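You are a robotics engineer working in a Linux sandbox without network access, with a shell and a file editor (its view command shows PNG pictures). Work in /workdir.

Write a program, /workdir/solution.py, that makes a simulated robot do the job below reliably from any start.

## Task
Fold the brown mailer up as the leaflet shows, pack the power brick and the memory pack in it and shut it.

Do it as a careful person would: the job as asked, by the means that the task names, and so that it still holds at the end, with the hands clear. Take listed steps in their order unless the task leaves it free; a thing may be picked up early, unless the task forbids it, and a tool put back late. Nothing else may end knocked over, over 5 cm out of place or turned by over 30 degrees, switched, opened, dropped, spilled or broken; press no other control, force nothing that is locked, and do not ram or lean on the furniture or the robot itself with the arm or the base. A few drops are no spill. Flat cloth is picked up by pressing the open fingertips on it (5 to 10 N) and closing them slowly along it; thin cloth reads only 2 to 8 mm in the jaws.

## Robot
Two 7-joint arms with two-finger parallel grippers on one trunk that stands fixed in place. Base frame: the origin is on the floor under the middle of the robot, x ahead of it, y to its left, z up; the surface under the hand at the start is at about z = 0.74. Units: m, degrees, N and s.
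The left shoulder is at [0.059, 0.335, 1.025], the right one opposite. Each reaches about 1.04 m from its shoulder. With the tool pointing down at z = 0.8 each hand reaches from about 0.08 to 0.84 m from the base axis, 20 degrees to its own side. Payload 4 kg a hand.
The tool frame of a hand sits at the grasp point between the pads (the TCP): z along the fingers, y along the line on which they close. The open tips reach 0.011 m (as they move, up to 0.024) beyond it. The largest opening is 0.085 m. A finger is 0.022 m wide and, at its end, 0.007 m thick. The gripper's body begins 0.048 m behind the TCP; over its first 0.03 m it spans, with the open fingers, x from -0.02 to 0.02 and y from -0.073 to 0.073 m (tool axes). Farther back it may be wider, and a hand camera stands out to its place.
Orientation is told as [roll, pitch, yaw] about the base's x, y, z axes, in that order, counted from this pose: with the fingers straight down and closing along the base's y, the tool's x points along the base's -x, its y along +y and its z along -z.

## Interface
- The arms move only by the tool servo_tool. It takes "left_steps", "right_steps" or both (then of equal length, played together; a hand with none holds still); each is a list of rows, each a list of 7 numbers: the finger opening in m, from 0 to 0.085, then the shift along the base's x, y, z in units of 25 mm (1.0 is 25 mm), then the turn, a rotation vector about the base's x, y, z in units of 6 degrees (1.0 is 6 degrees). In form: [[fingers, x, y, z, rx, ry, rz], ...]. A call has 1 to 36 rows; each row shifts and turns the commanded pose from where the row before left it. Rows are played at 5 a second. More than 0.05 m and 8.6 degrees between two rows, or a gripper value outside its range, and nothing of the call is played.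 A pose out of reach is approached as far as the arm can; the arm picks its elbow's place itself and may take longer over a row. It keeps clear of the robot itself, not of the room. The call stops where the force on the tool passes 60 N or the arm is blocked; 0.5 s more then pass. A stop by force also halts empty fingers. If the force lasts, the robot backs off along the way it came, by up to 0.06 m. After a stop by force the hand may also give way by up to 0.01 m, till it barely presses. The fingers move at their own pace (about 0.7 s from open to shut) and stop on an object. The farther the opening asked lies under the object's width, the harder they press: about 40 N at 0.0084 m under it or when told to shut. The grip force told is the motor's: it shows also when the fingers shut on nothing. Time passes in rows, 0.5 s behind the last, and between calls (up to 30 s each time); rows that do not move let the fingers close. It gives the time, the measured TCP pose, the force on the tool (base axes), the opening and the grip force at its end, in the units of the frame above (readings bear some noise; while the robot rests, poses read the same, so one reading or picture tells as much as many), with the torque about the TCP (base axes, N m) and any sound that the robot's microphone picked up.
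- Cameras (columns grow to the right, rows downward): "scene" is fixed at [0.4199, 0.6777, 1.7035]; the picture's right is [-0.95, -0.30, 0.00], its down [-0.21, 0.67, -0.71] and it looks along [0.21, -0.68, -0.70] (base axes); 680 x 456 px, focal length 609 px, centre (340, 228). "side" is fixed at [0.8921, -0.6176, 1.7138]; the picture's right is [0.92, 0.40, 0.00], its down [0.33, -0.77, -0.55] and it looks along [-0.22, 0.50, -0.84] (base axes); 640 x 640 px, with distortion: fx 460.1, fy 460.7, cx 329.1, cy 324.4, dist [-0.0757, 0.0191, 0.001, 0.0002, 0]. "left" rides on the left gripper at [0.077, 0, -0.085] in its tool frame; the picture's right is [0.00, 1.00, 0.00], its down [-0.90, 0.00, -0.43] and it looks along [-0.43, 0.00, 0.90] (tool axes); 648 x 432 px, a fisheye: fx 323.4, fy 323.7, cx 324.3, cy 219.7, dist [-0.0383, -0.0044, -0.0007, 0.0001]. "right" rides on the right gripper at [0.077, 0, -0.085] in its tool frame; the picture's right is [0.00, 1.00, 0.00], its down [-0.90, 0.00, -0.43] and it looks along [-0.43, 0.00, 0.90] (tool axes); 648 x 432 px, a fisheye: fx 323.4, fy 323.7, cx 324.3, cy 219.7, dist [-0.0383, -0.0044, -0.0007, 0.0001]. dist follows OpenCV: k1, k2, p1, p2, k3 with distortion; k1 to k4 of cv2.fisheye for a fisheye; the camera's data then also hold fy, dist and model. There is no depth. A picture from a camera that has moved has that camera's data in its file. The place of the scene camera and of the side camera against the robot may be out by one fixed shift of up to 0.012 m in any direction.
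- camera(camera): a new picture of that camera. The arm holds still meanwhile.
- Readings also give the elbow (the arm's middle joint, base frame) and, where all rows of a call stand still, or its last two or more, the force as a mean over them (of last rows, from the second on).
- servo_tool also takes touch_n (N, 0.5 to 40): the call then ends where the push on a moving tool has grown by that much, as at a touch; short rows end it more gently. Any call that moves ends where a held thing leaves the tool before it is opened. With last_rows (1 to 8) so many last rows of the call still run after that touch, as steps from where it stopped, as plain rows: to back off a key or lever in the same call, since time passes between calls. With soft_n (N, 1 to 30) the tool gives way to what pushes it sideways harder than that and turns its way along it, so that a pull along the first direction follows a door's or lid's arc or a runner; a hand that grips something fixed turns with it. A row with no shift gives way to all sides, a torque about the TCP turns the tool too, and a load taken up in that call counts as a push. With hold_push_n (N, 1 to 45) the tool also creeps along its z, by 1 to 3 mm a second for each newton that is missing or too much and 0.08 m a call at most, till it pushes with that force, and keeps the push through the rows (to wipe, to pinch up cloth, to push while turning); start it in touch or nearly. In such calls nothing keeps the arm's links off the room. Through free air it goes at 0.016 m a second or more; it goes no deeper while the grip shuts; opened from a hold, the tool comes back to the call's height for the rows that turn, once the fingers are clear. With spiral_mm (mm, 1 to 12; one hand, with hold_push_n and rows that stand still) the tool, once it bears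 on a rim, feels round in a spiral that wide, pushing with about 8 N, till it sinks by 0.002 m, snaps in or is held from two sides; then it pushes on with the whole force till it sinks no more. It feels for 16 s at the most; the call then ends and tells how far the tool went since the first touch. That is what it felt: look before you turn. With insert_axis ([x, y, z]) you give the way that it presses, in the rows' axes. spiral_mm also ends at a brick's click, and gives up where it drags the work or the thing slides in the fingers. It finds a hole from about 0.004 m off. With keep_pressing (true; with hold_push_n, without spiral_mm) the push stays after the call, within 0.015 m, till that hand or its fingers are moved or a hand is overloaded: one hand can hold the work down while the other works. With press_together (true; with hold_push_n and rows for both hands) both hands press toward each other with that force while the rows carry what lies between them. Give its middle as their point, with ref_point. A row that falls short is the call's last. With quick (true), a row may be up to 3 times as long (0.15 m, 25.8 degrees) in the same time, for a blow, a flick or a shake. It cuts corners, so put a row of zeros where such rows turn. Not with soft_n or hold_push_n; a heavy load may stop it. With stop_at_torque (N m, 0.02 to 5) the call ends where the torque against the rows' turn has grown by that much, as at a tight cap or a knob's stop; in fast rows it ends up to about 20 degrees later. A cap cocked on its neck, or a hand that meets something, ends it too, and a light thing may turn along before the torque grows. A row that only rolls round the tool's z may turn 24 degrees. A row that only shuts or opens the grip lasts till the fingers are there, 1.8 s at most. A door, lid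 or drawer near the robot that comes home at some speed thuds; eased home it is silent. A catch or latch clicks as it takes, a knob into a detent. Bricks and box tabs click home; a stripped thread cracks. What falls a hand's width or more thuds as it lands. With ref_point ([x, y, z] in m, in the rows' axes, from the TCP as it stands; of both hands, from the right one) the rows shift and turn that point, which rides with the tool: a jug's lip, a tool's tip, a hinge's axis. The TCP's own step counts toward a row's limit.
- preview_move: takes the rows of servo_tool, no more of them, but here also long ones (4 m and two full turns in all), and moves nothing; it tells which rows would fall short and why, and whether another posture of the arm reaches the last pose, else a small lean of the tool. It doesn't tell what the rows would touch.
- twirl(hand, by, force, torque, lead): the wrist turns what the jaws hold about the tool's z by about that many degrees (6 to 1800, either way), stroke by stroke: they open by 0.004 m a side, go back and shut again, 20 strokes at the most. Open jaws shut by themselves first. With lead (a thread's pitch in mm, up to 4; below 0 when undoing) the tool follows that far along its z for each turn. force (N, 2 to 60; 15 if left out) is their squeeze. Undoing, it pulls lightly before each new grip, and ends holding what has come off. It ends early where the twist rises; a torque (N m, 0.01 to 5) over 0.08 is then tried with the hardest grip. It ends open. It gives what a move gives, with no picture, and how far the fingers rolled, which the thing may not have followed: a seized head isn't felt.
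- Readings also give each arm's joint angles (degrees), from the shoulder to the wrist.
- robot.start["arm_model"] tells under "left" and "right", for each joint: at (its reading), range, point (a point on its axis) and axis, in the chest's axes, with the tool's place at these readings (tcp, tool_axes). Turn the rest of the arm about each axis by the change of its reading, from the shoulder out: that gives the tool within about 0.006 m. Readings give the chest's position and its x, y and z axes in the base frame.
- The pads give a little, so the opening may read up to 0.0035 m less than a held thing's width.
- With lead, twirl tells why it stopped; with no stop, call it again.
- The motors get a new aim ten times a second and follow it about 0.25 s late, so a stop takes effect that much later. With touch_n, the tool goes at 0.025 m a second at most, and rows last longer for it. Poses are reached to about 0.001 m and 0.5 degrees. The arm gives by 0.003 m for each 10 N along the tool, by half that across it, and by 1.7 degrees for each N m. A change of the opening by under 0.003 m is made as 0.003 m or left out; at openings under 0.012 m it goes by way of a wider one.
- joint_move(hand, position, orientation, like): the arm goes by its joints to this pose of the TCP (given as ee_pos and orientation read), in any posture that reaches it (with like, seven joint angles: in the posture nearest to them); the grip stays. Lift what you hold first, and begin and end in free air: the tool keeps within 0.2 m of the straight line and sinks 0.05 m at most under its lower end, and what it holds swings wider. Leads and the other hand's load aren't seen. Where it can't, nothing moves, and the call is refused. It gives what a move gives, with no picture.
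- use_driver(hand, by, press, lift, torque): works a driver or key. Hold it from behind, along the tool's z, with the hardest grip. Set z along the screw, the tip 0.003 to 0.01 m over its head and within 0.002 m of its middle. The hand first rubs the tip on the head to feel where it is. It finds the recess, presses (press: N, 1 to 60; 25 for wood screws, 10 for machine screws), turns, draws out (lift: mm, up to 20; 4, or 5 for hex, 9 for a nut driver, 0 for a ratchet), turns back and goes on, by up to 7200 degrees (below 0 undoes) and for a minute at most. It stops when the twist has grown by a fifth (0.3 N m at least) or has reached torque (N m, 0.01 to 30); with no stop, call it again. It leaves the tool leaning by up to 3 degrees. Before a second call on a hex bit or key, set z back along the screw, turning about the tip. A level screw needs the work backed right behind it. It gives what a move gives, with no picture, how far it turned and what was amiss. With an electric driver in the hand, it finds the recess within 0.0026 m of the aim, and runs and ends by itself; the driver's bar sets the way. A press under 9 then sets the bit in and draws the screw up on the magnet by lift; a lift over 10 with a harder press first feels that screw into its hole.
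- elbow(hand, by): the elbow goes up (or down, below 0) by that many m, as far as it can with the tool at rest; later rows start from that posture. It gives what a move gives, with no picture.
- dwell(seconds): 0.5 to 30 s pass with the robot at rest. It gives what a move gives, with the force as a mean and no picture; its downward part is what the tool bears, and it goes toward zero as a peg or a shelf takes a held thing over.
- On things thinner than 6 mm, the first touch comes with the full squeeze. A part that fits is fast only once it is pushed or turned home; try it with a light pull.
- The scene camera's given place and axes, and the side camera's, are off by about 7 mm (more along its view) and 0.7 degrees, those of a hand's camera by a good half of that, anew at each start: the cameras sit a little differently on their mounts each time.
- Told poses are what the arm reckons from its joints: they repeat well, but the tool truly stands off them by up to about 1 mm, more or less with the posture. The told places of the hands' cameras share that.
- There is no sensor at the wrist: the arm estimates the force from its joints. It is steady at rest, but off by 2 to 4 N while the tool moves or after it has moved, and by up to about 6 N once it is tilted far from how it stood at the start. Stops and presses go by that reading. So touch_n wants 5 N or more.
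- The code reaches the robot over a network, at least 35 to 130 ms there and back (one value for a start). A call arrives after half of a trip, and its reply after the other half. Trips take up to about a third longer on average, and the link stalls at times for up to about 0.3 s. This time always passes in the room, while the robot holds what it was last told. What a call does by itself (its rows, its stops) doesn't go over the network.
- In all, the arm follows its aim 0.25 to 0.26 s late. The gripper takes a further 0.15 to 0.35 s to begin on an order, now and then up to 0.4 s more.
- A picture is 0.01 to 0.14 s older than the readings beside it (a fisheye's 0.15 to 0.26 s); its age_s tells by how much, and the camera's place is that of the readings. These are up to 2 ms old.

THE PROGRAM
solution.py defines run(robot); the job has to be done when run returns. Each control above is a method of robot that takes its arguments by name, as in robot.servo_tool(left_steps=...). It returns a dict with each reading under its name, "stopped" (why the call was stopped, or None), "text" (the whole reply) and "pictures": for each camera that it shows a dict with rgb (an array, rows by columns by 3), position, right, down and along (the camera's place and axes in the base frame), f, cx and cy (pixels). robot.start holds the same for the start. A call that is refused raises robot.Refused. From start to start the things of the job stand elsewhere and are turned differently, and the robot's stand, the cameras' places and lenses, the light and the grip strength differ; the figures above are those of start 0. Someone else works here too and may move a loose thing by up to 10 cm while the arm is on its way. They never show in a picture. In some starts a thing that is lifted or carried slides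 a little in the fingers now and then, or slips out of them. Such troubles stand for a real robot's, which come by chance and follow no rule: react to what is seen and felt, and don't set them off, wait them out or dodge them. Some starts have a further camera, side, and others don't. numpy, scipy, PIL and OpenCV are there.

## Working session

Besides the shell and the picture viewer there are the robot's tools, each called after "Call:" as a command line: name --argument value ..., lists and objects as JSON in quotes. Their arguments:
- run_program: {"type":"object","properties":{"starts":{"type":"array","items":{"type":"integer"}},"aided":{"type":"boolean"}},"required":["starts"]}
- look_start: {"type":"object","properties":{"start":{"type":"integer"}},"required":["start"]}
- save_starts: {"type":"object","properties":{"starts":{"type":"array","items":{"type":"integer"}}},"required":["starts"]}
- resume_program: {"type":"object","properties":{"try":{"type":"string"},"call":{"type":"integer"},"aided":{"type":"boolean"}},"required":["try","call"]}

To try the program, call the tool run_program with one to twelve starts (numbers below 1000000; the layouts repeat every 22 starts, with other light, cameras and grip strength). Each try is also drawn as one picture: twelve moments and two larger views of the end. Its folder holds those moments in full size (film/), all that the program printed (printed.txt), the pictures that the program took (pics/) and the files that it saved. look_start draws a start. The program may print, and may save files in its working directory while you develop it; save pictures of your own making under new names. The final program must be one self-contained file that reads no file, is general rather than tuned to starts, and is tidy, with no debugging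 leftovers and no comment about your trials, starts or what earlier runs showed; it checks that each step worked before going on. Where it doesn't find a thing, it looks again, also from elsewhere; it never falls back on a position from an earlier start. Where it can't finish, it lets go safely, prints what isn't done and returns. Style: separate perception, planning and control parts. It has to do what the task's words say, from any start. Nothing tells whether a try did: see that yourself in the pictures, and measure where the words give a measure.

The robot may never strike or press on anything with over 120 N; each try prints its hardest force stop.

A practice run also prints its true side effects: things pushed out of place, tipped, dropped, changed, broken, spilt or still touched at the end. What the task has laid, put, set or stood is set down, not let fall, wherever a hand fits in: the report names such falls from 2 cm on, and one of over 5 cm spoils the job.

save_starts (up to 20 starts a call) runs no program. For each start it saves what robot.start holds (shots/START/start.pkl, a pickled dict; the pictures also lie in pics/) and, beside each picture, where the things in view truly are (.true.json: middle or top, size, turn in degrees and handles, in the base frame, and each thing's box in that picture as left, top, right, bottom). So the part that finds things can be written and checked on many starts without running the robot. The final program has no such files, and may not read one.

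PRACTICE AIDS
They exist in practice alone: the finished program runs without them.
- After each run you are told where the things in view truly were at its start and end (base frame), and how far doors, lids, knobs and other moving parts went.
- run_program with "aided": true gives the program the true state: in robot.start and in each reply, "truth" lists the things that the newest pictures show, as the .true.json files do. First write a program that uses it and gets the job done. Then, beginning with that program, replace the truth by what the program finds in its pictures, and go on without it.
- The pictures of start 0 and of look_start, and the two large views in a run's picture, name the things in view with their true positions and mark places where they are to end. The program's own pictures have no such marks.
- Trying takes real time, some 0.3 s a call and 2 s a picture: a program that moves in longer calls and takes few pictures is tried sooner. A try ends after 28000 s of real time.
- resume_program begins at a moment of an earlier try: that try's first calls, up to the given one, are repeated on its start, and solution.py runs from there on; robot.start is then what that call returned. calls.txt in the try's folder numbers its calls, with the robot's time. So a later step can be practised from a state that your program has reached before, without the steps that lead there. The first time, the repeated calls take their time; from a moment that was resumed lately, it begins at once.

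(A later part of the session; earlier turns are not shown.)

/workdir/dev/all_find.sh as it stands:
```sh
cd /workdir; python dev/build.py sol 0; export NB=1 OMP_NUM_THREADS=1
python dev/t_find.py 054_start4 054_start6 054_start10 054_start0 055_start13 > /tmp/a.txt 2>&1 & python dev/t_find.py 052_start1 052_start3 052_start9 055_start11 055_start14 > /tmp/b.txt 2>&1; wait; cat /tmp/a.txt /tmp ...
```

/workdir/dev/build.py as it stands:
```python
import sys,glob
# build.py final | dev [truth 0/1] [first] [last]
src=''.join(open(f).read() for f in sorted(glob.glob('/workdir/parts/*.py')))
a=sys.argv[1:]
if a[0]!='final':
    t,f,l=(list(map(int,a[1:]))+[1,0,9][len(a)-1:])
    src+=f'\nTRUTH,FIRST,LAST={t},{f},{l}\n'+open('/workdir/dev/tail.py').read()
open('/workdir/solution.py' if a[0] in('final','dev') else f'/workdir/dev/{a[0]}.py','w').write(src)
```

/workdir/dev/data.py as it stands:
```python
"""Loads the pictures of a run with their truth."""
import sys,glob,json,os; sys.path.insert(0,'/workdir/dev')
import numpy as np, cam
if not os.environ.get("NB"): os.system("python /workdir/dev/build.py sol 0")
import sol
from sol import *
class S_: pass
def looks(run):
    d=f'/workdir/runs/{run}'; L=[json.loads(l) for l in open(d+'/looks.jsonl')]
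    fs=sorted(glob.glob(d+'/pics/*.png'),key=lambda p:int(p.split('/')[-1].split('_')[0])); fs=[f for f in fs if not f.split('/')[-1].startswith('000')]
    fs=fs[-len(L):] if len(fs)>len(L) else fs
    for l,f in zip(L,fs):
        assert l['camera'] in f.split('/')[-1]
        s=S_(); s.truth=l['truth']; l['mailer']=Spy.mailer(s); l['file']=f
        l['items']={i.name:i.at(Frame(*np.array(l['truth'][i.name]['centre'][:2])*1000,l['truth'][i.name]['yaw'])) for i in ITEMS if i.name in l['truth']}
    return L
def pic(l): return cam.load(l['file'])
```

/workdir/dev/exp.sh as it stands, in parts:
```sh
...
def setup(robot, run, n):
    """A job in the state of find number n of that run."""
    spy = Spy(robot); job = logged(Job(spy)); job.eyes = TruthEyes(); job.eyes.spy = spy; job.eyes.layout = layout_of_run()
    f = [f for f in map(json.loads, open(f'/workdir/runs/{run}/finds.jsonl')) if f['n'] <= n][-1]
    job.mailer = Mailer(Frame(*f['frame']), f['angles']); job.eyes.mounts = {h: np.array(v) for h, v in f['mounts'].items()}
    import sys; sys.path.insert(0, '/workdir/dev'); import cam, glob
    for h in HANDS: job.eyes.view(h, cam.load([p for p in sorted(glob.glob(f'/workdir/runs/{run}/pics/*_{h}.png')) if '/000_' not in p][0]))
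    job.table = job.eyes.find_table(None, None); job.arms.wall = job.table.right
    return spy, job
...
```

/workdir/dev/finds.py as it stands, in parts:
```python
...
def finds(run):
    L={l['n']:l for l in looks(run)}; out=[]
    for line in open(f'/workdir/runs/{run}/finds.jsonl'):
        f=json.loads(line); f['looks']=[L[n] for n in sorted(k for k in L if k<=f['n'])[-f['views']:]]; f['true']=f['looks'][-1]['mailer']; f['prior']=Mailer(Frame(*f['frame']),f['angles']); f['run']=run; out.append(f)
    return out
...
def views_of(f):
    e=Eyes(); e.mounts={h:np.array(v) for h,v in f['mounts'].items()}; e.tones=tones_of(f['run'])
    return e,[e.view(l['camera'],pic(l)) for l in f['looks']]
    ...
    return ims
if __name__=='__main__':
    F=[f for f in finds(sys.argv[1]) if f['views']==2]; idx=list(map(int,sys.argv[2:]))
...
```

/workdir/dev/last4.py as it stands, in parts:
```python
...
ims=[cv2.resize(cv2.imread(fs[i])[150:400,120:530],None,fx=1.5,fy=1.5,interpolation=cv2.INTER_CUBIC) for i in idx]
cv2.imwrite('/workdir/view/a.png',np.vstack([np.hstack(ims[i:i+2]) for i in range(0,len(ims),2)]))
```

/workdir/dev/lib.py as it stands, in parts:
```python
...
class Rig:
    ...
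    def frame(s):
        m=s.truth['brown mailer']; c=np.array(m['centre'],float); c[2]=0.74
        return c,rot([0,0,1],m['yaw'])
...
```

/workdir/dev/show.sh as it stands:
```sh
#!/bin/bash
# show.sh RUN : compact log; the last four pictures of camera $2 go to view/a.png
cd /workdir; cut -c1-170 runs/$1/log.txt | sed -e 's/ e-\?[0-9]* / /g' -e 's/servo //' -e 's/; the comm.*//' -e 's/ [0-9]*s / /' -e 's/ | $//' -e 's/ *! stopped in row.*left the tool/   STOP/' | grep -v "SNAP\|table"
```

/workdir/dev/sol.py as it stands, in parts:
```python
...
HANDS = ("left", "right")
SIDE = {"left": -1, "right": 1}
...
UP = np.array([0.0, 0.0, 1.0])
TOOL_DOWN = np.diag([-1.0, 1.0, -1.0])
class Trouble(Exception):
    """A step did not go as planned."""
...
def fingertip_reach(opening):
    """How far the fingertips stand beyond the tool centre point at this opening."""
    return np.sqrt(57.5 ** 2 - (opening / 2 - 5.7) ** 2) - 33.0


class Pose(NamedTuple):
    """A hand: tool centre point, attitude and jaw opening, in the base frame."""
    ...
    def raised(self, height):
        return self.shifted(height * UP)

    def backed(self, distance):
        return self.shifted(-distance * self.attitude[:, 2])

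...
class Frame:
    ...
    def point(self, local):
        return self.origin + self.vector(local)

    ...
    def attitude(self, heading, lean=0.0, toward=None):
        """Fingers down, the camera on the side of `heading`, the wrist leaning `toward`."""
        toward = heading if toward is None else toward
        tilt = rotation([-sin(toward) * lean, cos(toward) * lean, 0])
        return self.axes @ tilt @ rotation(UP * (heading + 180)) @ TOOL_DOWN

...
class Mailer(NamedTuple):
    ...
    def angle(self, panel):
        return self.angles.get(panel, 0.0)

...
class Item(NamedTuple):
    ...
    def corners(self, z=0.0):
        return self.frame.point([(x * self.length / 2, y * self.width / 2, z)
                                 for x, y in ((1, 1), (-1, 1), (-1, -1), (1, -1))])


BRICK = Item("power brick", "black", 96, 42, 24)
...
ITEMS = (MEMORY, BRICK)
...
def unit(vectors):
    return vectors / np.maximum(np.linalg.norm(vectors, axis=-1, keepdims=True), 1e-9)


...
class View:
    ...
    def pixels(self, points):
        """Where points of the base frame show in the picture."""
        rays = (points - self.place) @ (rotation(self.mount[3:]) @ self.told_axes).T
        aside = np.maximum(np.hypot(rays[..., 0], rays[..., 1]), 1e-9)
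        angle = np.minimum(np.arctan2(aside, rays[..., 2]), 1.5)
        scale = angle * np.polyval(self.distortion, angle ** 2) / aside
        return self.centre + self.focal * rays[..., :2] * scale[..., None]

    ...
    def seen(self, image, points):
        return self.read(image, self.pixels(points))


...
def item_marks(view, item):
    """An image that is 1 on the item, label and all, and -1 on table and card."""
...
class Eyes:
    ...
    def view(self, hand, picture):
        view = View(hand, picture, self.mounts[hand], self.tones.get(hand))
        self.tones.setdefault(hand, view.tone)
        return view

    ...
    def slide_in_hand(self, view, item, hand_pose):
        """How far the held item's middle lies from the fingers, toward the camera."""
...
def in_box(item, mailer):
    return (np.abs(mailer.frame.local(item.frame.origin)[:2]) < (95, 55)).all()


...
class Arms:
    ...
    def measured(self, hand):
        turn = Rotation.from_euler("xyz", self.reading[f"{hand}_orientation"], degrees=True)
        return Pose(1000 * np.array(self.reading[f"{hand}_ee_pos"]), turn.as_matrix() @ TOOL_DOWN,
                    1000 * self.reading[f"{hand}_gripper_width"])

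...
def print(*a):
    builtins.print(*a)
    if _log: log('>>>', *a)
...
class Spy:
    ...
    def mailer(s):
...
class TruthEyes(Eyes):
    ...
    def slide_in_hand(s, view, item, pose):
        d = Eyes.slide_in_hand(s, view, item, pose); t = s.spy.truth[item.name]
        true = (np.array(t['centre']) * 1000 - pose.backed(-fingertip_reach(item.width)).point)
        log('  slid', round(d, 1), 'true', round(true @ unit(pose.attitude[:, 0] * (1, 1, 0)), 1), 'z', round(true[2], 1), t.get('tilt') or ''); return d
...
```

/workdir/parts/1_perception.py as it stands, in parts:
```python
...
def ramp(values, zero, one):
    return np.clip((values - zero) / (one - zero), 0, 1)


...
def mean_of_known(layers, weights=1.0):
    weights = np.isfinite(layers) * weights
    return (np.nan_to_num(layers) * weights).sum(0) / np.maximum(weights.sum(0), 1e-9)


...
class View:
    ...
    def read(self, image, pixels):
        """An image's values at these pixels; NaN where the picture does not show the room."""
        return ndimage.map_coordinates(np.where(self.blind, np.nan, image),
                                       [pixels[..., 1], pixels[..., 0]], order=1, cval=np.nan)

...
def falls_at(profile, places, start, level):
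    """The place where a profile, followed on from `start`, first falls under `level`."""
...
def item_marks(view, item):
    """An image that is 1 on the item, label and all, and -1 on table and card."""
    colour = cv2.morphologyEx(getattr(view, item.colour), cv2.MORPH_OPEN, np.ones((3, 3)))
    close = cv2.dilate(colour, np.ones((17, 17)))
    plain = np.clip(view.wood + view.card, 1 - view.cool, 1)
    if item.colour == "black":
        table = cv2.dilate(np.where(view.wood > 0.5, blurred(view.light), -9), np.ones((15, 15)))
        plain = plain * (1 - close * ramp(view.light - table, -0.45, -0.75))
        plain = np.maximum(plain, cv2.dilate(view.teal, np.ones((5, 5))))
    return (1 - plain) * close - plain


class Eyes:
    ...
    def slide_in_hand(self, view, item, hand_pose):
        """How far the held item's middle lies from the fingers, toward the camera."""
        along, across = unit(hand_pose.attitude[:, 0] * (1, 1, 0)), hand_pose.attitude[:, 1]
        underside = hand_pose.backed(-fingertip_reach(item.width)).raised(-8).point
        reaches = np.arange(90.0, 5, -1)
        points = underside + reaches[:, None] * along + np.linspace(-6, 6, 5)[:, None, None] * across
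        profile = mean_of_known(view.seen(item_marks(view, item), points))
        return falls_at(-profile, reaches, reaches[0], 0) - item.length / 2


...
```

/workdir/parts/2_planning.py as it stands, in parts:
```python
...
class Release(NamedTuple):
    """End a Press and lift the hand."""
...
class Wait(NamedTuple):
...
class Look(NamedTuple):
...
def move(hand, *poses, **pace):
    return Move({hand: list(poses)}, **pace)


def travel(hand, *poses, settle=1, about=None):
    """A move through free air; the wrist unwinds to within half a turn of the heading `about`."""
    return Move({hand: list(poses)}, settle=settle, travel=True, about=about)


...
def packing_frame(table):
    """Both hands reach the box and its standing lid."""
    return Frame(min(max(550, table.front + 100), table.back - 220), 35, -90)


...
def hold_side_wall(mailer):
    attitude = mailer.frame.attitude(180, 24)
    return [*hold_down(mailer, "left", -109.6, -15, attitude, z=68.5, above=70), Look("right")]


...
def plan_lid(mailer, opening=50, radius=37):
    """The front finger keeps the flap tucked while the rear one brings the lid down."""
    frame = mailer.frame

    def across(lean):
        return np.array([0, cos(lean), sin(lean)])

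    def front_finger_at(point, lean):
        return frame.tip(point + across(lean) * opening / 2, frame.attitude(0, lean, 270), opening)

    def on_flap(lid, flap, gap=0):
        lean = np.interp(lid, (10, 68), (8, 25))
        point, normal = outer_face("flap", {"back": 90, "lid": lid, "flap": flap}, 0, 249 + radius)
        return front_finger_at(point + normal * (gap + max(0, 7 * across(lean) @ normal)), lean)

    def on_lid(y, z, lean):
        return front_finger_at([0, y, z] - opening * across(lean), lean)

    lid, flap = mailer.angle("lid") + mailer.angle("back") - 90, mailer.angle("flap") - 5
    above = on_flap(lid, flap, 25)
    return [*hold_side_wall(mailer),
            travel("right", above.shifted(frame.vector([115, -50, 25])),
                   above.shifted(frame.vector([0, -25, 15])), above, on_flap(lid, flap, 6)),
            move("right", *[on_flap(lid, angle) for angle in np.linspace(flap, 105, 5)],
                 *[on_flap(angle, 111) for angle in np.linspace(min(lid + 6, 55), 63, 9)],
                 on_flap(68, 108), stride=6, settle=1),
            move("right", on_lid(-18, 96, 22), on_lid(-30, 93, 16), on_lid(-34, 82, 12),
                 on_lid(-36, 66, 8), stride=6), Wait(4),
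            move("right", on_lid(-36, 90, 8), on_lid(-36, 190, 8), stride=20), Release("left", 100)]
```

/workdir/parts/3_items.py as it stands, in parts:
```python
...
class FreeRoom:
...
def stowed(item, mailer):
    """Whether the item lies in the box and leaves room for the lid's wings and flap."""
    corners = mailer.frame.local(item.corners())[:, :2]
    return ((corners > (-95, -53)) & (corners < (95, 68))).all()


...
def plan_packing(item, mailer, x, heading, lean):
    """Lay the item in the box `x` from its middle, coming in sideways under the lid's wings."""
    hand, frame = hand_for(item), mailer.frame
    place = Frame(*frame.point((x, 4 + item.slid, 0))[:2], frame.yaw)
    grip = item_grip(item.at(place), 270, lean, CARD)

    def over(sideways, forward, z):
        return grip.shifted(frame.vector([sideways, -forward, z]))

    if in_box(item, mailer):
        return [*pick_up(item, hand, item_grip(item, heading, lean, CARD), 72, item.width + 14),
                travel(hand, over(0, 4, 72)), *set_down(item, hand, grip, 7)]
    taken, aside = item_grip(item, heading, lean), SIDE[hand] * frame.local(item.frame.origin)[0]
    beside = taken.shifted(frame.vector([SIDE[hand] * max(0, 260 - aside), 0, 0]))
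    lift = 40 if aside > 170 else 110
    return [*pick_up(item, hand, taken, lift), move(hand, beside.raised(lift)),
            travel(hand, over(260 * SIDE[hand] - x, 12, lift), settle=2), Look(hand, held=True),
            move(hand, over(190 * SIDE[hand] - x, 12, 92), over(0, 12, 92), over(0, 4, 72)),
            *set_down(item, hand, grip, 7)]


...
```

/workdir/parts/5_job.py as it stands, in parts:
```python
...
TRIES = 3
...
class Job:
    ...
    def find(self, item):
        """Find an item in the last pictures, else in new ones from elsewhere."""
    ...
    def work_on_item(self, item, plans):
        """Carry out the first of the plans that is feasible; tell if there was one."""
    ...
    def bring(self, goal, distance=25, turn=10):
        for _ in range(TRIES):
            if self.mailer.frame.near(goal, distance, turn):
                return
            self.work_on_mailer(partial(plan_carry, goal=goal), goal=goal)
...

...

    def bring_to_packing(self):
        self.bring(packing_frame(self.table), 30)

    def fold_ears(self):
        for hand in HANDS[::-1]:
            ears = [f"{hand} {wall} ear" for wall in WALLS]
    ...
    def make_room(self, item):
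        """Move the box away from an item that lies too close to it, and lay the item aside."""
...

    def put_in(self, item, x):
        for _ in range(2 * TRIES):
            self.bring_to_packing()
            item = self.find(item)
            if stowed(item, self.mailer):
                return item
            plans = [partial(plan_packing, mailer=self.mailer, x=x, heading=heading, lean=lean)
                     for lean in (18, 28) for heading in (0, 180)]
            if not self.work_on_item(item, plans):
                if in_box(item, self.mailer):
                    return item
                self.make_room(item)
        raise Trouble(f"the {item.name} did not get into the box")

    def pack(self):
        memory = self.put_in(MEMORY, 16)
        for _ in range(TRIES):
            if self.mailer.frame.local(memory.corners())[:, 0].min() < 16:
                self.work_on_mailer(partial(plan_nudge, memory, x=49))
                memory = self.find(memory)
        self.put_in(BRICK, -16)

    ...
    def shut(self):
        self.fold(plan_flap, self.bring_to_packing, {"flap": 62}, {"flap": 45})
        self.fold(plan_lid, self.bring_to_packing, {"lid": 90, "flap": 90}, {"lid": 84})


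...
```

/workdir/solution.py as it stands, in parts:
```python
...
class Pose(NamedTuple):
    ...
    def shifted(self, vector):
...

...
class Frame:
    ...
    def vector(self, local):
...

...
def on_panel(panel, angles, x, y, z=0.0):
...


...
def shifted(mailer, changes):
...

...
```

```bash
cd /workdir && cat > dev/t_held.py <<'EOF'
"""t_held.py RUN... : the pictures taken with an item in the hand, with the marks and the profile"""
import sys; sys.path.insert(0,'/workdir/dev')
from data import *
from builtins import print
def held(run):
    L=looks(run); E=Eyes()
    F=[json.loads(l) for l in open(f'/workdir/runs/{run}/finds.jsonl')] if os.path.exists(f'/workdir/runs/{run}/finds.jsonl') else []
    if F: E.mounts={h:np.array(v) for h,v in F[-1]['mounts'].items()}
    for h in HANDS: E.view(h,pic([l for l in L if l['camera']==h][0]))
    for l in L:
        h=l['camera']; H=l['hands']; w=H[h+'_gripper_width']*1000
        for it in ITEMS:
            t=l['truth'].get(it.name)
            if t and t['centre'][2]>0.765 and abs(w-it.width)<5:
                pose=Pose(1000*np.array(H[h+'_ee_pos']),Rotation.from_euler('xyz',H[h+'_orientation'],degrees=True).as_matrix()@TOOL_DOWN,w)
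                d=np.array(t['centre'])*1000-pose.backed(-fingertip_reach(it.width)).point
                yield E,E.view(h,pic(l)),it,pose,d@unit(pose.attitude[:,0]*(1,1,0)),d[2],l
if __name__=='__main__':
    ims=[]
    for run in sys.argv[1:]:
        for E,v,it,pose,true,dz,l in held(run):
            try: got=E.slide_in_hand(v,it,pose)
            except Trouble as e: got=np.nan
            print(run,it.name,f'got {got:.1f} true {true:.1f} dz {dz:.1f}','   <<<' if not abs(got-true)<4 else '')
            if it is BRICK or os.environ.get('ALL'):
                im=cv2.imread(l['file']); im=np.uint8(255*(im/255.)**0.6)
                m=np.uint8(127+127*item_marks(v,it))[...,None].repeat(3,2); m[v.blind]=m[v.blind]*(1,0.5,0.5)
                ims.append(cv2.resize(np.vstack([im[130:432,190:460],m[130:432,190:460]]),None,fx=1.2,fy=1.2))
    cv2.imwrite('/workdir/view/a.png',np.hstack(ims[:4]))
EOF
python dev/t_held.py 069_start11 069_start12 069_start13 069_start14
```

```text
069_start11 memory pack got 5.5 true 3.1 dz -2.0 
069_start11 power brick got 1.0 true 4.1 dz 2.6 
069_start12 memory pack got -1.5 true -1.8 dz 1.0 
069_start12 power brick got -22.7 true -2.0 dz 4.0    <<<
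069_start13 memory pack got 1.1 true 0.1 dz 0.5 
069_start13 power brick got -18.3 true 2.2 dz 3.9    <<<
069_start14 memory pack got 0.0 true 0.7 dz 0.9 
069_start14 power brick got -22.4 true -1.3 dz 3.4    <<<
```

View /workdir/view/a.png

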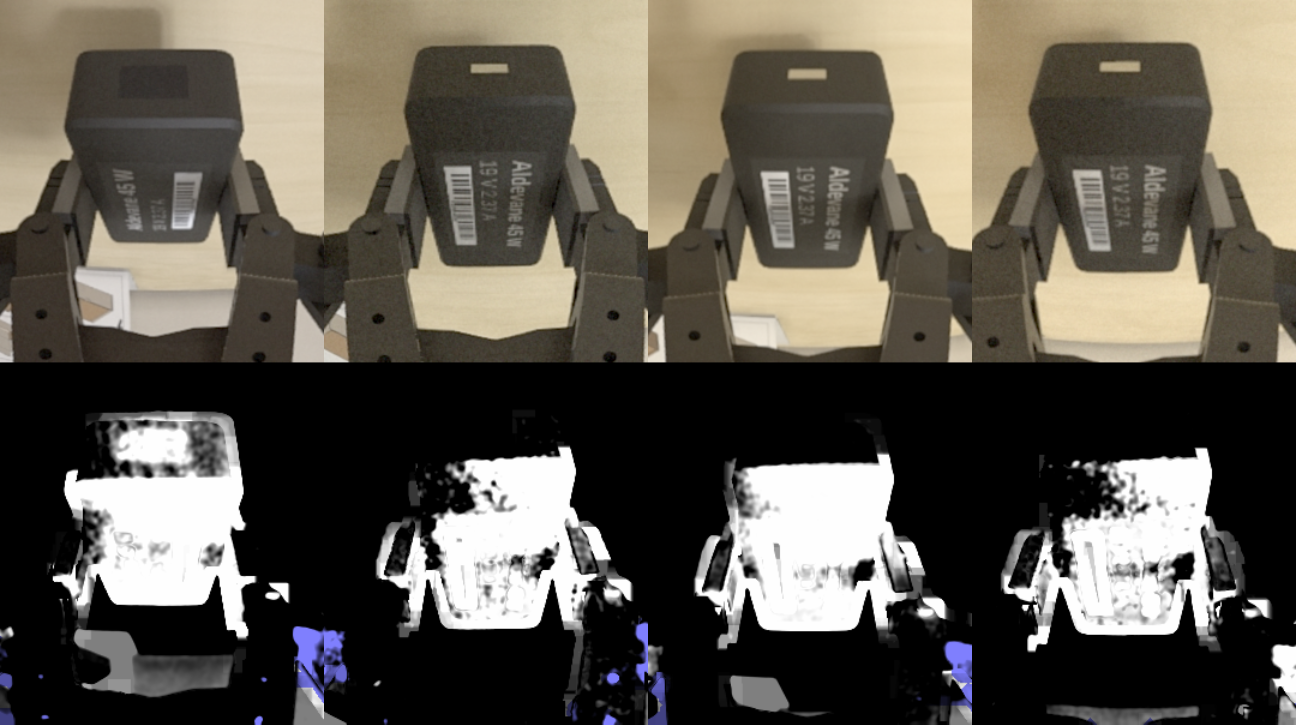

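```bash
cd /workdir && cat > /tmp/t.py <<'EOF'
import sys; sys.path.insert(0,'/workdir/dev')
from t_held import *
from builtins import print
np.set_printoptions(linewidth=220,precision=1,suppress=True)
for run in ['069_start11','069_start12','069_start13','069_start14','054_start0','054_start4','054_start6','054_start10']:
  try:
    for E,v,item,hand_pose,true,dz,l in held(run):
        along, across = unit(hand_pose.attitude[:, 0] * (1, 1, 0)), hand_pose.attitude[:, 1]
        underside = hand_pose.backed(-fingertip_reach(item.width)).raised(-8).point
        reaches = np.arange(90.0, 5, -4)
        points = underside + reaches[:, None] * along + np.linspace(-14, 14, 9)[:, None, None] * across
        print(run,item.name[:3],round(true,1),np.nanmedian(v.seen(v.light,points),0))
  except Exception as e: print(run,repr(e))
EOF
NB=1 python /tmp/t.py; dev/show.sh 069_start12 | sed -n '/slid -22/,/#####/p' | cut -c1-150; dev/show.sh 069_start14 | sed -n '/slid -22/,/#####/p' | grep item
```

```text
069_start11 mem 3.1 [ 0.   0.   0.   0.   0.  -0.  -0.1 -0.2 -0.4 -0.4 -0.5 -0.5 -0.5 -0.5 -0.5 -0.5 -0.3 -0.3 -0.3 -0.3 -0.4 -0.4]
069_start11 pow 4.1 [-0.1 -0.1 -0.1 -0.2 -0.2 -0.2 -0.3 -0.5 -0.7 -0.8 -1.  -1.9 -2.1 -2.1 -2.1 -2.1 -1.9 -1.9 -1.4 -1.5 -1.7 -1.8]
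069_start12 mem -1.8 [ 0.   0.  -0.   0.   0.   0.   0.  -0.  -0.  -0.1 -0.1 -0.2 -0.4 -0.4 -0.4 -0.4 -0.3 -0.3 -0.3 -0.3 -0.3 -0.3]
069_start12 pow -2.0 [-0.1 -0.1 -0.1 -0.1 -0.1 -0.2 -0.1 -0.2 -0.3 -0.3 -0.3 -0.5 -1.8 -1.8 -1.8 -1.9 -1.9 -1.9 -2.  -2.  -2.1 -2. ]
069_start13 mem 0.1 [ 0.1  0.1  0.1  0.   0.   0.  -0.   0.   0.  -0.1 -0.1 -0.2 -0.5 -0.5 -0.5 -0.4 -0.3 -0.2 -0.3 -0.3 -0.2 -0.1]
069_start13 pow 2.2 [-0.1 -0.1 -0.  -0.1 -0.1 -0.1 -0.1 -0.2 -0.2 -0.4 -0.7 -1.7 -1.7 -1.7 -1.7 -1.7 -1.5 -1.7 -1.7 -1.7 -1.8 -1.8]
069_start14 mem 0.7 [ 0.   0.   0.   0.1  0.1  0.   0.  -0.  -0.  -0.1 -0.1 -0.2 -0.4 -0.4 -0.4 -0.4 -0.2 -0.2 -0.2 -0.3 -0.3 -0.3]
069_start14 pow -1.3 [-0.1 -0.1 -0.1 -0.1 -0.1 -0.1 -0.1 -0.2 -0.2 -0.2 -0.3 -0.6 -1.7 -1.7 -1.8 -1.7 -1.9 -1.9 -2.  -2.  -2.  -1.9]
  slid -22.7 true -2.0 z 4.0 
[343] L9(-15,-22,83) f[0,0,0] g42 | (550.8,60.0,-88.9)
[344] L4(-14,-13,25) f[1,0,4] g42 | (546.8,60.4,-88.5) front=90
[345] L3(-14,-13,14) f[-1,1,4] g42
[346] L5(-14,-13,15) f[-2,2,0] g50
[347] L6(-16,-55,136) f[0,3,0] g50 | (546.6,60.4,-88.6)
[348] L36(-233,-42,261) f[-2,2,0] g0 | (547.0,60.3,-89.0)
[349] L5(-233,-41,270) f[1,2,0] g0
[350] R4(229,-49,270) f[-2,1,0] g0
  look (547.0,60.3,-89.0) front=90 back=89 LFE=90 LBE=90 LO=90 LT=93 LI=86 RFE=90 RBE=90 RO=90 RT=93 RI=86 q0.95 ERR [+0.7 +0.2 +0.3] LBE-6 LI+7 RFE-3
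  item power brick [0.535, 0.074, 0.755] 1.0  ERR [+10.5 +0.0 -1.0] [0.55 0.58] 
  item power brick [0.535, 0.074, 0.755] 1.0  ERR [+10.5 +0.0 -1.0] [0.55 0.58] 
##### folding the lid's wings real 1003s
  item power brick [0.531, 0.072, 0.755] 1.0  ERR [+8.0 -3.0 +5.0] [0.6  0.56] 
  item power brick [0.531, 0.072, 0.755] 1.0  ERR [+8.0 -3.0 +5.0] [0.6  0.56] 
```

```bash
cd /workdir && cat dev/t_item.py dev/t_items.py; grep -h "  item" runs/069_start1*/log.txt | grep "0.75[25]\]" | grep "memory.*0.752\|brick.*0.755" | uniq
```

```text
import sys; sys.path.insert(0,'/workdir/dev')
from finds import *
for run in sys.argv[1:]:
    F=[f for f in finds(run) if f['views']==2]; out=[]; sc={}
    last=[k for k,f in enumerate(F) if 'right wing' in f['expected']]; last=last[0]+2 if last else len(F)
    for i,f in enumerate(F[:last]):
        e,V=views_of(f)
        for it in ITEMS:
            b=f['looks'][-1]['items'].get(it.name); s=e.find_item(V,it,f['true']); inbox=np.abs(f['true'].frame.local(b.frame.origin)[:2]).max()<90
            if s is None: out.append(f'{i}{it.name[0]}:none{max(e.score):.2f}'); continue
            sc.setdefault((it.name[0],inbox),[]).append(max(e.score))
            if not s.frame.near(Frame(b.frame.x,b.frame.y,s.frame.yaw),5,1) or abs(wrap(2*(s.frame.yaw-b.frame.yaw)))>10 or s.width<30: out.append(f'{i}{it.name[0]}:{err(s.frame,b.frame,2)}{max(e.score):.2f}'+'n'*(s.width<30))
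    print(run,{k[0]+'B'*int(k[1]):f'{min(v):.2f}-{max(v):.2f}' for k,v in sc.items()},' '.join(out))
import sys,json,glob,numpy as np
for run in sorted(sum([glob.glob(f'/workdir/runs/{a}*') for a in sys.argv[1:]],[])):
    try: L=[json.loads(l) for l in open(run+'/looks.jsonl')]
    except Exception: continue
    tags={}; tag=''
    for l in open(run+'/log.txt'):
        if l.startswith('== '): tag=l.split()[1][5:]
        if l.startswith('['): tags[int(l[1:l.index(']')])]=tag
    print(run.split('/')[-1]); last={}
    for l in L:
        m=l['truth']['brown mailer']; c,s=np.cos(np.radians(m['yaw'])),np.sin(np.radians(m['yaw']))
        for n in ('power brick','memory pack'):
            t=l['truth'].get(n)
            if not t: continue
            p=np.r_[np.array(t['centre'])*1000,t['yaw']]
            if n in last and np.abs(p-last[n])[:2].max()>4:
                d=p[:2]-np.array(m['centre'][:2])*1000; k=max([k for k in tags if k<=l['n']],default=0)
                print('  ',l['n'],tags.get(k),n[:6],np.round(last[n]).astype(int).tolist(),'->',np.round(p).astype(int).tolist(),t.get('tilt') or '','box',(round(c*d[0]+s*d[1]),round(-s*d[0]+c*d[1])))
            last[n]=p
  item memory pack [0.575, 0.022, 0.752] -179.0  ERR [+0.5 +2.0 -1.0] [0.76 0.35] 
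  item memory pack [0.577, -0.018, 0.752] -175.0  ERR [+0.0 +0.0 +1.0] [0.67 0.57] 
  item power brick [0.569, 0.052, 0.755] -179.0  ERR [+0.0 -1.5 -1.0] [0.65 0.71] narrow
  item memory pack [0.555, 0.044, 0.752] -179.0  ERR [+0.5 +1.5 -1.0] [0.77 0.36] 
  item memory pack [0.558, 0.006, 0.752] -175.0  ERR [-0.5 -0.5 +1.0] [0.66 0.56] 
  item power brick [0.535, 0.074, 0.755] 1.0  ERR [+10.5 +0.0 -1.0] [0.55 0.58] 
  item memory pack [0.558, 0.019, 0.752] 1.0  ERR [-0.5 +3.0 -1.0] [0.76 0.37] 
  item memory pack [0.56, -0.019, 0.752] 4.0  ERR [-1.0 +1.0 +2.0] [0.66 0.53] 
  item power brick [0.537, 0.05, 0.755] 0.0  ERR [+5.5 -1.0 -6.0] [0.54 0.57] 
  item power brick [0.537, 0.05, 0.755] 0.0  ERR [+1.5 -1.0 +0.0] [0.62 0.41] 
  item power brick [0.552, 0.051, 0.755] 0.0  ERR [-1.5 -2.0 -6.0] [0.65 0.66] 
  item memory pack [0.553, 0.043, 0.752] -179.0  ERR [-0.5 +1.0 -1.0] [0.76 0.36] 
  item memory pack [0.553, 0.005, 0.752] 180.0  ERR [+1.0 -2.5 +0.0] [0.69 0.59] 
  item power brick [0.531, 0.072, 0.755] 1.0  ERR [+8.0 -3.0 +5.0] [0.6  0.56] 
```

```bash
cd /workdir && cat dev/finds.py && cat > dev/t_inbox.py <<'EOF'
"""t_inbox.py RUN... : crops and marks of the brick in the box"""
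import sys; sys.path.insert(0,'/workdir/dev')
from finds import *
rows=[]
for run in sys.argv[1:]:
    for f in [f for f in finds(run) if f['views']==2]:
        b=f['looks'][-1]['items'].get(BRICK.name)
        if in_box(b,f['true']):
            e,V=views_of(f); row=[]
            for v,l in zip(V,f['looks']):
                im=cv2.imread(l['file']); im=np.uint8(255*(im/255.)**0.6)
                m=np.uint8(127+127*item_marks(v,BRICK))[...,None].repeat(3,2)
                x,y=np.int32(v.pixels(b.frame.origin+20*UP)); c=[cv2.resize(a[y-50:y+50,x-50:x+50],None,fx=3,fy=3,interpolation=cv2.INTER_CUBIC) for a in (im,m)]
                cv2.polylines(c[1],[np.int32(3*(v.pixels(b.corners(27))-(x-50,y-50))+1)],True,(0,0,255))
                row+=c
            rows.append(np.hstack(row)); break
cv2.imwrite('/workdir/view/a.png',np.vstack(rows))
EOF
python dev/t_inbox.py 069_start11 069_start12 069_start14
```

```text
import sys; sys.path.insert(0,'/workdir/dev')
from data import *
from builtins import print
def finds(run):
    L={l['n']:l for l in looks(run)}; out=[]
    for line in open(f'/workdir/runs/{run}/finds.jsonl'):
        f=json.loads(line); f['looks']=[L[n] for n in sorted(k for k in L if k<=f['n'])[-f['views']:]]; f['true']=f['looks'][-1]['mailer']; f['prior']=Mailer(Frame(*f['frame']),f['angles']); f['run']=run; out.append(f)
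    return out
import functools
@functools.lru_cache(None)
def tones_of(run):
    e=Eyes()
    for l in looks(run)[:2]: e.view(l['camera'],pic(l))
    return e.tones
def views_of(f):
    e=Eyes(); e.mounts={h:np.array(v) for h,v in f['mounts'].items()}; e.tones=tones_of(f['run'])
    return e,[e.view(l['camera'],pic(l)) for l in f['looks']]
def draw(f,views,mailers,scale=1,layer=None):
    ims=[]
    for l,v in zip(f['looks'],views):
        im=np.ascontiguousarray(pic(l)['rgb'][...,::-1]) if layer is None else cv2.cvtColor(np.uint8(np.clip(layer(v),0,1)*255*~v.blind),cv2.COLOR_GRAY2BGR)
        im=cv2.resize(im,None,fx=scale,fy=scale,interpolation=cv2.INTER_CUBIC)
        for m,c in zip(mailers,((0,255,0),(255,0,255),(255,255,0))):
            for p in visible_edges(v,m).pixels: cv2.circle(im,tuple(np.rint((p+0.5)*scale-0.5).astype(int).tolist()),0 if scale<2 else 1,c,-1)
        ims.append(im)
    return ims
if __name__=='__main__':
    F=[f for f in finds(sys.argv[1]) if f['views']==2]; idx=list(map(int,sys.argv[2:]))
    if not idx: print([(i,list(map(short,f['expected']))) for i,f in enumerate(F)])
    else:
        rows=[]
        for i in idx: e,V=views_of(F[i]); rows.append(np.hstack([im[40:] for im in draw(F[i],V,[])]))
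        cv2.imwrite('/workdir/view/a.png',np.vstack(rows))
```

View /workdir/view/a.png

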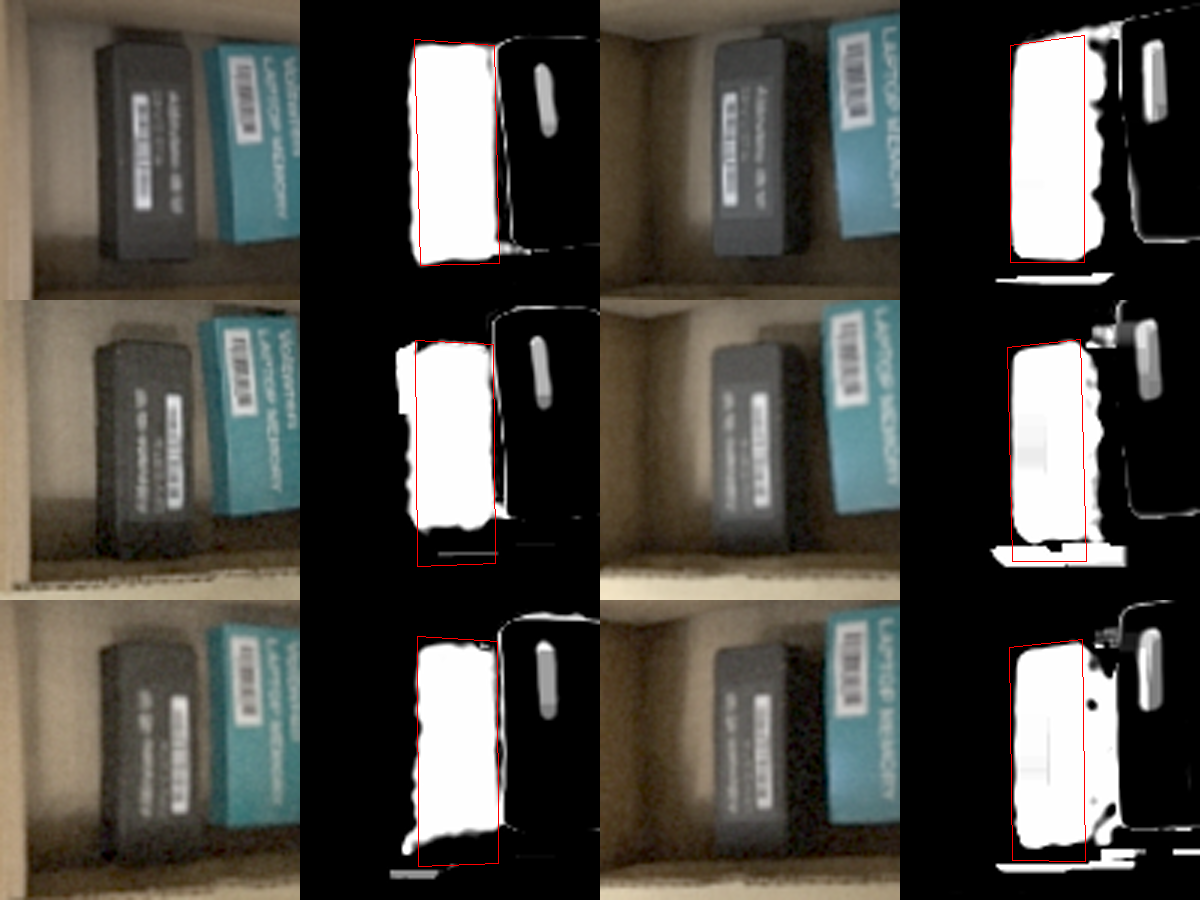

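```bash
cd /workdir && python - <<'EOF'
p='parts/1_perception.py'; s=open(p).read()
s=s.replace('''        plain = plain * (1 - close * ramp(view.light - table, -0.45, -0.75))
''','''        dark = np.maximum(ramp(view.light - table, -0.45, -0.75), ramp(view.light, -1.5, -1.8))
        plain = plain * (1 - close * dark)
''')
s=s.replace('''        points = underside + reaches[:, None] * along + np.linspace(-6, 6, 5)[:, None, None] * across
        profile = mean_of_known(view.seen(item_marks(view, item), points))
        return falls_at(-profile, reaches, reaches[0], 0) - item.length / 2
''','''        points = underside + reaches[:, None] * along + np.linspace(-14, 14, 9)[:, None, None] * across
        beyond = view.light + 1.3 if item.colour == "black" else -item_marks(view, item)
        profile = mean_of_known(view.seen(beyond, points))
        return falls_at(profile, reaches, reaches[0], 0) - item.length / 2
''')
open(p,'w').write(s)
EOF
python dev/t_held.py 069_start11 069_start12 069_start13 069_start14; ls runs/054*/finds.jsonl; (NB=1 python dev/t_item.py 069_start11 069_start12 054_start0 054_start4 &  NB=1 python dev/t_item.py 069_start13 069_start14 054_start6 054_start10; wait)
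```

```text
069_start11 memory pack got 5.5 true 3.1 dz -2.0 
069_start11 power brick got 1.5 true 4.1 dz 2.6 
069_start12 memory pack got -1.5 true -1.8 dz 1.0 
069_start12 power brick got -4.2 true -2.0 dz 4.0 
069_start13 memory pack got 1.1 true 0.1 dz 0.5 
069_start13 power brick got 0.3 true 2.2 dz 3.9 
069_start14 memory pack got -0.2 true 0.7 dz 0.9 
069_start14 power brick got -3.0 true -1.3 dz 3.4 
runs/054_start0/finds.jsonl
runs/054_start10/finds.jsonl
runs/054_start4/finds.jsonl
runs/054_start6/finds.jsonl
069_start11 {'p': '0.43-0.70', 'm': '0.50-0.50', 'mB': '0.57-0.75', 'pB': '0.58-0.62'} 0m:none0.25 1m:none0.26 1p:[-1.5 -1.0 +6.0]0.65 2m:none0.26 2p:[-1.5 -1.0 +6.0]0.65 3m:none0.26 3p:[-1.5 -0.5 +6.0]0.64 4m:none0.26 5m:none0.24 5p:[-1.5 -1.0 +6.0]0.63 6m:none0.26 7m:none0.32 8m:none0.32 9m:none0.31 9p:[-1.5 -1.0 +6.0]0.63 10m:none0.28 10p:[-1.5 -1.0 +6.0]0.64 11m:none0.30 11p:[-3.0 -1.0 +6.0]0.43 12m:[-6.0 +5.5 +1.0]0.50
069_start12 {'m': '0.82-0.83', 'p': '0.77-0.81', 'mB': '0.59-0.77', 'pB': '0.60-0.67'} 0p:[+3.0 -5.0 +2.0]0.77 1p:[+4.0 -4.0 +5.0]0.77 6p:[+2.5 -5.5 +3.0]0.79 7p:[+4.0 -4.0 +5.0]0.78 8p:[+2.5 -5.5 +3.0]0.78 11p:[+4.0 -4.0 +5.0]0.78
054_start0 {'m': '0.81-0.82', 'p': '0.56-0.70', 'mB': '0.58-0.72', 'pB': '0.56-0.57'} 11p:none0.39 12p:none0.37 13p:none0.37 14p:none0.36 15p:none0.34 17p:[-5.5 -0.5 +1.0]0.57 18m:[-4.0 -4.0 -3.0]0.58
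054_start4 {'m': '0.78-0.81', 'p': '0.70-0.77', 'mB': '0.62-0.73', 'pB': '0.59-0.65'} 20p:[-5.5 +0.5 +1.0]0.63 21p:[-9.0 +0.5 +1.0]0.59
069_start13 {'m': '0.62-0.83', 'p': '0.76-0.82', 'mB': '0.57-0.76', 'pB': '0.61-0.66'} 11m:[-5.5 +0.5 -1.0]0.62 16p:[-4.5 -4.0 +0.0]0.66 17p:[-4.5 -2.5 +0.0]0.64 18p:[-4.5 -4.0 +4.0]0.61
069_start14 {'m': '0.84-0.84', 'p': '0.76-0.80', 'mB': '0.54-0.76', 'pB': '0.69-0.70'} 15m:[-2.0 -5.5 +2.0]0.54
054_start6 {'m': '0.80-0.82', 'p': '0.78-0.81', 'mB': '0.53-0.75', 'pB': '0.62-0.68'} 0p:[-2.5 -4.5 -2.0]0.78 1p:[-2.0 -5.0 -2.0]0.80 24m:[-1.0 -6.0 -1.0]0.58 24p:[-4.0 -4.0 +2.0]0.68 25m:[-2.5 -6.0 -3.0]0.53 25p:[-4.0 -4.0 +2.0]0.67 26m:[-2.5 -4.5 -1.0]0.58 26p:[-5.5 -4.0 +2.0]0.62
054_start10 {'p': '0.74-0.78', 'm': '0.52-0.82', 'mB': '0.57-0.74', 'pB': '0.59-0.62'} 0m:none0.30 2m:[-5.5 -1.5 +4.0]0.59 8m:[-5.5 -1.5 +4.0]0.63 15m:[-7.0 -1.5 +4.0]0.53 16m:[-7.0 -1.5 +4.0]0.52 21p:[-3.5 -4.0 -1.0]0.61 22p:[-5.0 -4.0 +1.0]0.62 23p:[-6.0 -3.5 -1.0]0.59
```

```bash
cd /workdir && python - <<'EOF'
p='parts/3_items.py'; s=open(p).read()
s=s.replace("frame.point((x, 4 + item.slid, 0))","frame.point((x, 8 + item.slid, 0))")
s=s.replace("travel(hand, over(0, 4, 72))","travel(hand, over(0, 8, 72))")
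s=s.replace("over(260 * SIDE[hand] - x, 12, lift)","over(260 * SIDE[hand] - x, 16, lift)")
s=s.replace("over(190 * SIDE[hand] - x, 12, 92), over(0, 12, 92), over(0, 4, 72)","over(190 * SIDE[hand] - x, 16, 92), over(0, 16, 92), over(0, 8, 72)")
open(p,'w').write(s)
p='parts/5_job.py'; s=open(p).read()
old=s[s.index("    def put_in("):s.index("    def pack(")]
new='''    def put_in(self, item, x):
        for tries in range(2 * TRIES + 1):
            self.bring_to_packing()
            item = self.find(item)
            inside = in_box(item, self.mailer)
            if stowed(item, self.mailer) or inside and tries >= TRIES:
                return item
            plans = [partial(plan_packing, mailer=self.mailer, x=x, heading=heading, lean=lean)
                     for lean in (18, 28) for heading in (0, 180)]
            if tries < 2 * TRIES and not self.work_on_item(item, plans) and not inside:
                self.make_room(item)
        raise Trouble(f"the {item.name} did not get into the box")

'''
s=s.replace(old,new)
s=s.replace('''    def bring_to_packing(self):
        self.bring(packing_frame(self.table), 30)
''','''    def bring_to_packing(self):
        """A lid that is part way down leaves no room to take hold of the front wall."""
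        if self.mailer.angle("lid") < 25:
            self.bring(packing_frame(self.table), 30)
''')
open(p,'w').write(s)
EOF
python dev/build.py sol 0 && timeout 550 python dev/dry.py 12 2>&1 | tail -9 | cut -c1-220; python dev/build.py dev 2 0 9; dev/show.sh 069_start14 | sed -n '/== plan_lid/,/== plan_carry/p' | head -48 | cut -c1-140
```

```text
12 895s Jl | Jr | parking memory<49>→726,-297 | parking brick<115>→726,423 | stroke | front_wall(25) | carry | back_wall | carry | Jr | ears right | Jr | ears left | outer_wall right(33) | Jr | outer_wall left | Jl | Jr 
     ('plan_front_wall ', 'hands') 27 knuck-1/link1 row0/9 [-34  32  29] [ 28 -49  44]
     ('plan_ears right', 'hands') 30 bbox/cam row20/21 [-62  -5  29] [72 27 49]
     ('plan_ears left', 'right', 'card') 8 link1 right front ear row20/21
     ('plan_ears left', 'hands') 31 cam/bbox row20/21 [-72  27  49] [62 -5 29]
     ('plan_inner_wall left', 'right', 'card') 6 knuck-1 flap row16/20
     ('after plan_inner_wall left', 'right', 'card') 6 knuck-1 flap row0/22
== plan_lid {} {'left': (None, 99), 'right': (None, 39)}
[398] L22(-107,-17,81) f[1,0,0] g0 | (544.6,62.7,-85.8)
[399] L6(-107,-15,68) f[-1,-4,15] g0
[400] L4(-107,-15,68) f[1,-3,26] g0
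[401] L3(-108,-15,68) f[1,-1,25] g0
  unmoved True 0.88 [-0.9 -1.7 +0.1]
[403] R22(2,65,226) f[-1,-2,0] g50
[404] R36(1,-28,104) f[-2,-3,4] g50 | back=91 lid=56 flap=108 RT=90
[405] R4(2,-32,90) f[1,-2,5] g50 | (544.5,62.7,-86.0) front=90 lid=66 flap=105
[406] R9(1,-53,79) f[2,3,20] g52 | front=89 lid=80 flap=98
[407] dwell | (544.2,62.7,-86.0)
[408] R7(2,-61,186) f[-1,-1,-1] g49 | (544.4,62.7,-85.9)
[409] L4(-108,-15,87) f[1,0,0] g0 | (544.4,62.5,-85.9)
[410] L3(-109,-15,168) f[1,0,-1] g0 | (544.2,62.4,-86.0)
[411] L24(-232,-33,270) f[2,-1,1] g0 | (544.0,62.1,-86.0)
[412] R24(226,-66,270) f[-2,-1,-1] g0 | (544.0,62.3,-86.0)
  look (544.0,62.3,-86.0) front=89 back=91 lid=80 flap=98 LFE=90 LBE=90 LW=90 LO=90 LT=93 LI=86 RFE=90 RBE=90 RW=92 RO=90 RT=90 RI=89 q0.86 
== plan_lid {} {'left': (None, 100), 'right': (None, 39)}
[415] L21(-108,-16,81) f[1,-1,0] g0 | (544.4,62.5,-85.9)
[416] L6(-108,-16,67) f[-2,-4,16] g0
[417] L4(-108,-16,67) f[-1,-3,25] g0
[418] L3(-109,-15,67) f[2,-1,24] g0
  unmoved True 0.91 [-0.8 -1.7 -0.1]
[420] R22(-4,-67,70) f[3,-1,14] g54 | (562.2,69.9,-78.0) lid=84 flap=94 LT=92 LI=87
[421] R27(-5,-67,78) f[0,-4,1] g53 | (573.4,72.9,-72.0) lid=72 flap=82
[422] R9(-13,-96,54) f[2,-3,5] g51 | (573.8,72.9,-72.0) front=91 lid=84 flap=71 RT=89
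[423] dwell | (573.9,73.3,-71.5) back=90
[424] R7(-12,-95,177) f[0,-2,-2] g50 | lid=52 flap=64
[425] L4(-111,-17,87) f[0,-1,0] g0
[426] L3(-110,-17,167) f[1,-2,-1] g0
[427] L24(-232,-10,271) f[2,-1,0] g0 | (573.8,72.9,-72.0) RI=90
[428] R24(206,-155,260) f[-1,0,0] g0 | (574.0,73.0,-72.0)
  look (574.0,73.0,-72.0) front=91 back=90 lid=52 flap=64 LFE=90 LBE=90 LW=90 LO=90 LT=92 LI=87 RFE=90 RBE=90 RW=92 RO=90 RT=89 RI=90 q0.93 
== plan_carry {'goal': (550, 35, -90)} {'left': (None, 100), 'right': (None, 46)}
```

```bash
cd /workdir && python - <<'EOF'
p='parts/2_planning.py'; s=open(p).read()
a=s.index('''    lid, flap = mailer.angle("lid") + mailer.angle("back") - 90''')
s=s[:a]+'''    lid, flap = mailer.angle("lid") + mailer.angle("back") - 90, mailer.angle("flap") - 5
    above = on_flap(lid, flap, 25)
    _, edge_y, edge_z = on_panel("flap", mailer.angles, 0, 310.5)
    if edge_y > -66 and edge_z < 60:
        tucking = [travel("right", on_lid(-34, 190, 12), on_lid(-34, 115, 12))]
    else:
        tucking = [
            travel("right", above.shifted(frame.vector([115, -50, 25])),
                   above.shifted(frame.vector([0, -25, 15])), above, on_flap(lid, flap, 6)),
            move("right", *[on_flap(lid, angle) for angle in np.linspace(flap, 105, 5)],
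                 *[on_flap(angle, 111) for angle in np.linspace(min(lid + 6, 55), 63, 9)],
                 on_flap(68, 108), stride=6, settle=1),
            move("right", on_lid(-18, 96, 22), on_lid(-30, 93, 16), stride=6)]
    return [*hold_side_wall(mailer), *tucking,
            move("right", on_lid(-34, 82, 12), on_lid(-36, 66, 8), stride=6), Wait(4),
            move("right", on_lid(-36, 90, 8), on_lid(-36, 190, 8), stride=20), Release("left", 100)]
'''
open(p,'w').write(s)
p='parts/5_job.py'; s=open(p).read()
s=s.replace('''{"lid": 90, "flap": 90}, {"lid": 84})''','''{"lid": 90, "flap": 90}, {"lid": 86, "flap": 72})''')
open(p,'w').write(s)
EOF
python dev/build.py dev 2 0 9; python -c "import ast;ast.parse(open('solution.py').read())"
```

```text
(no output)
```

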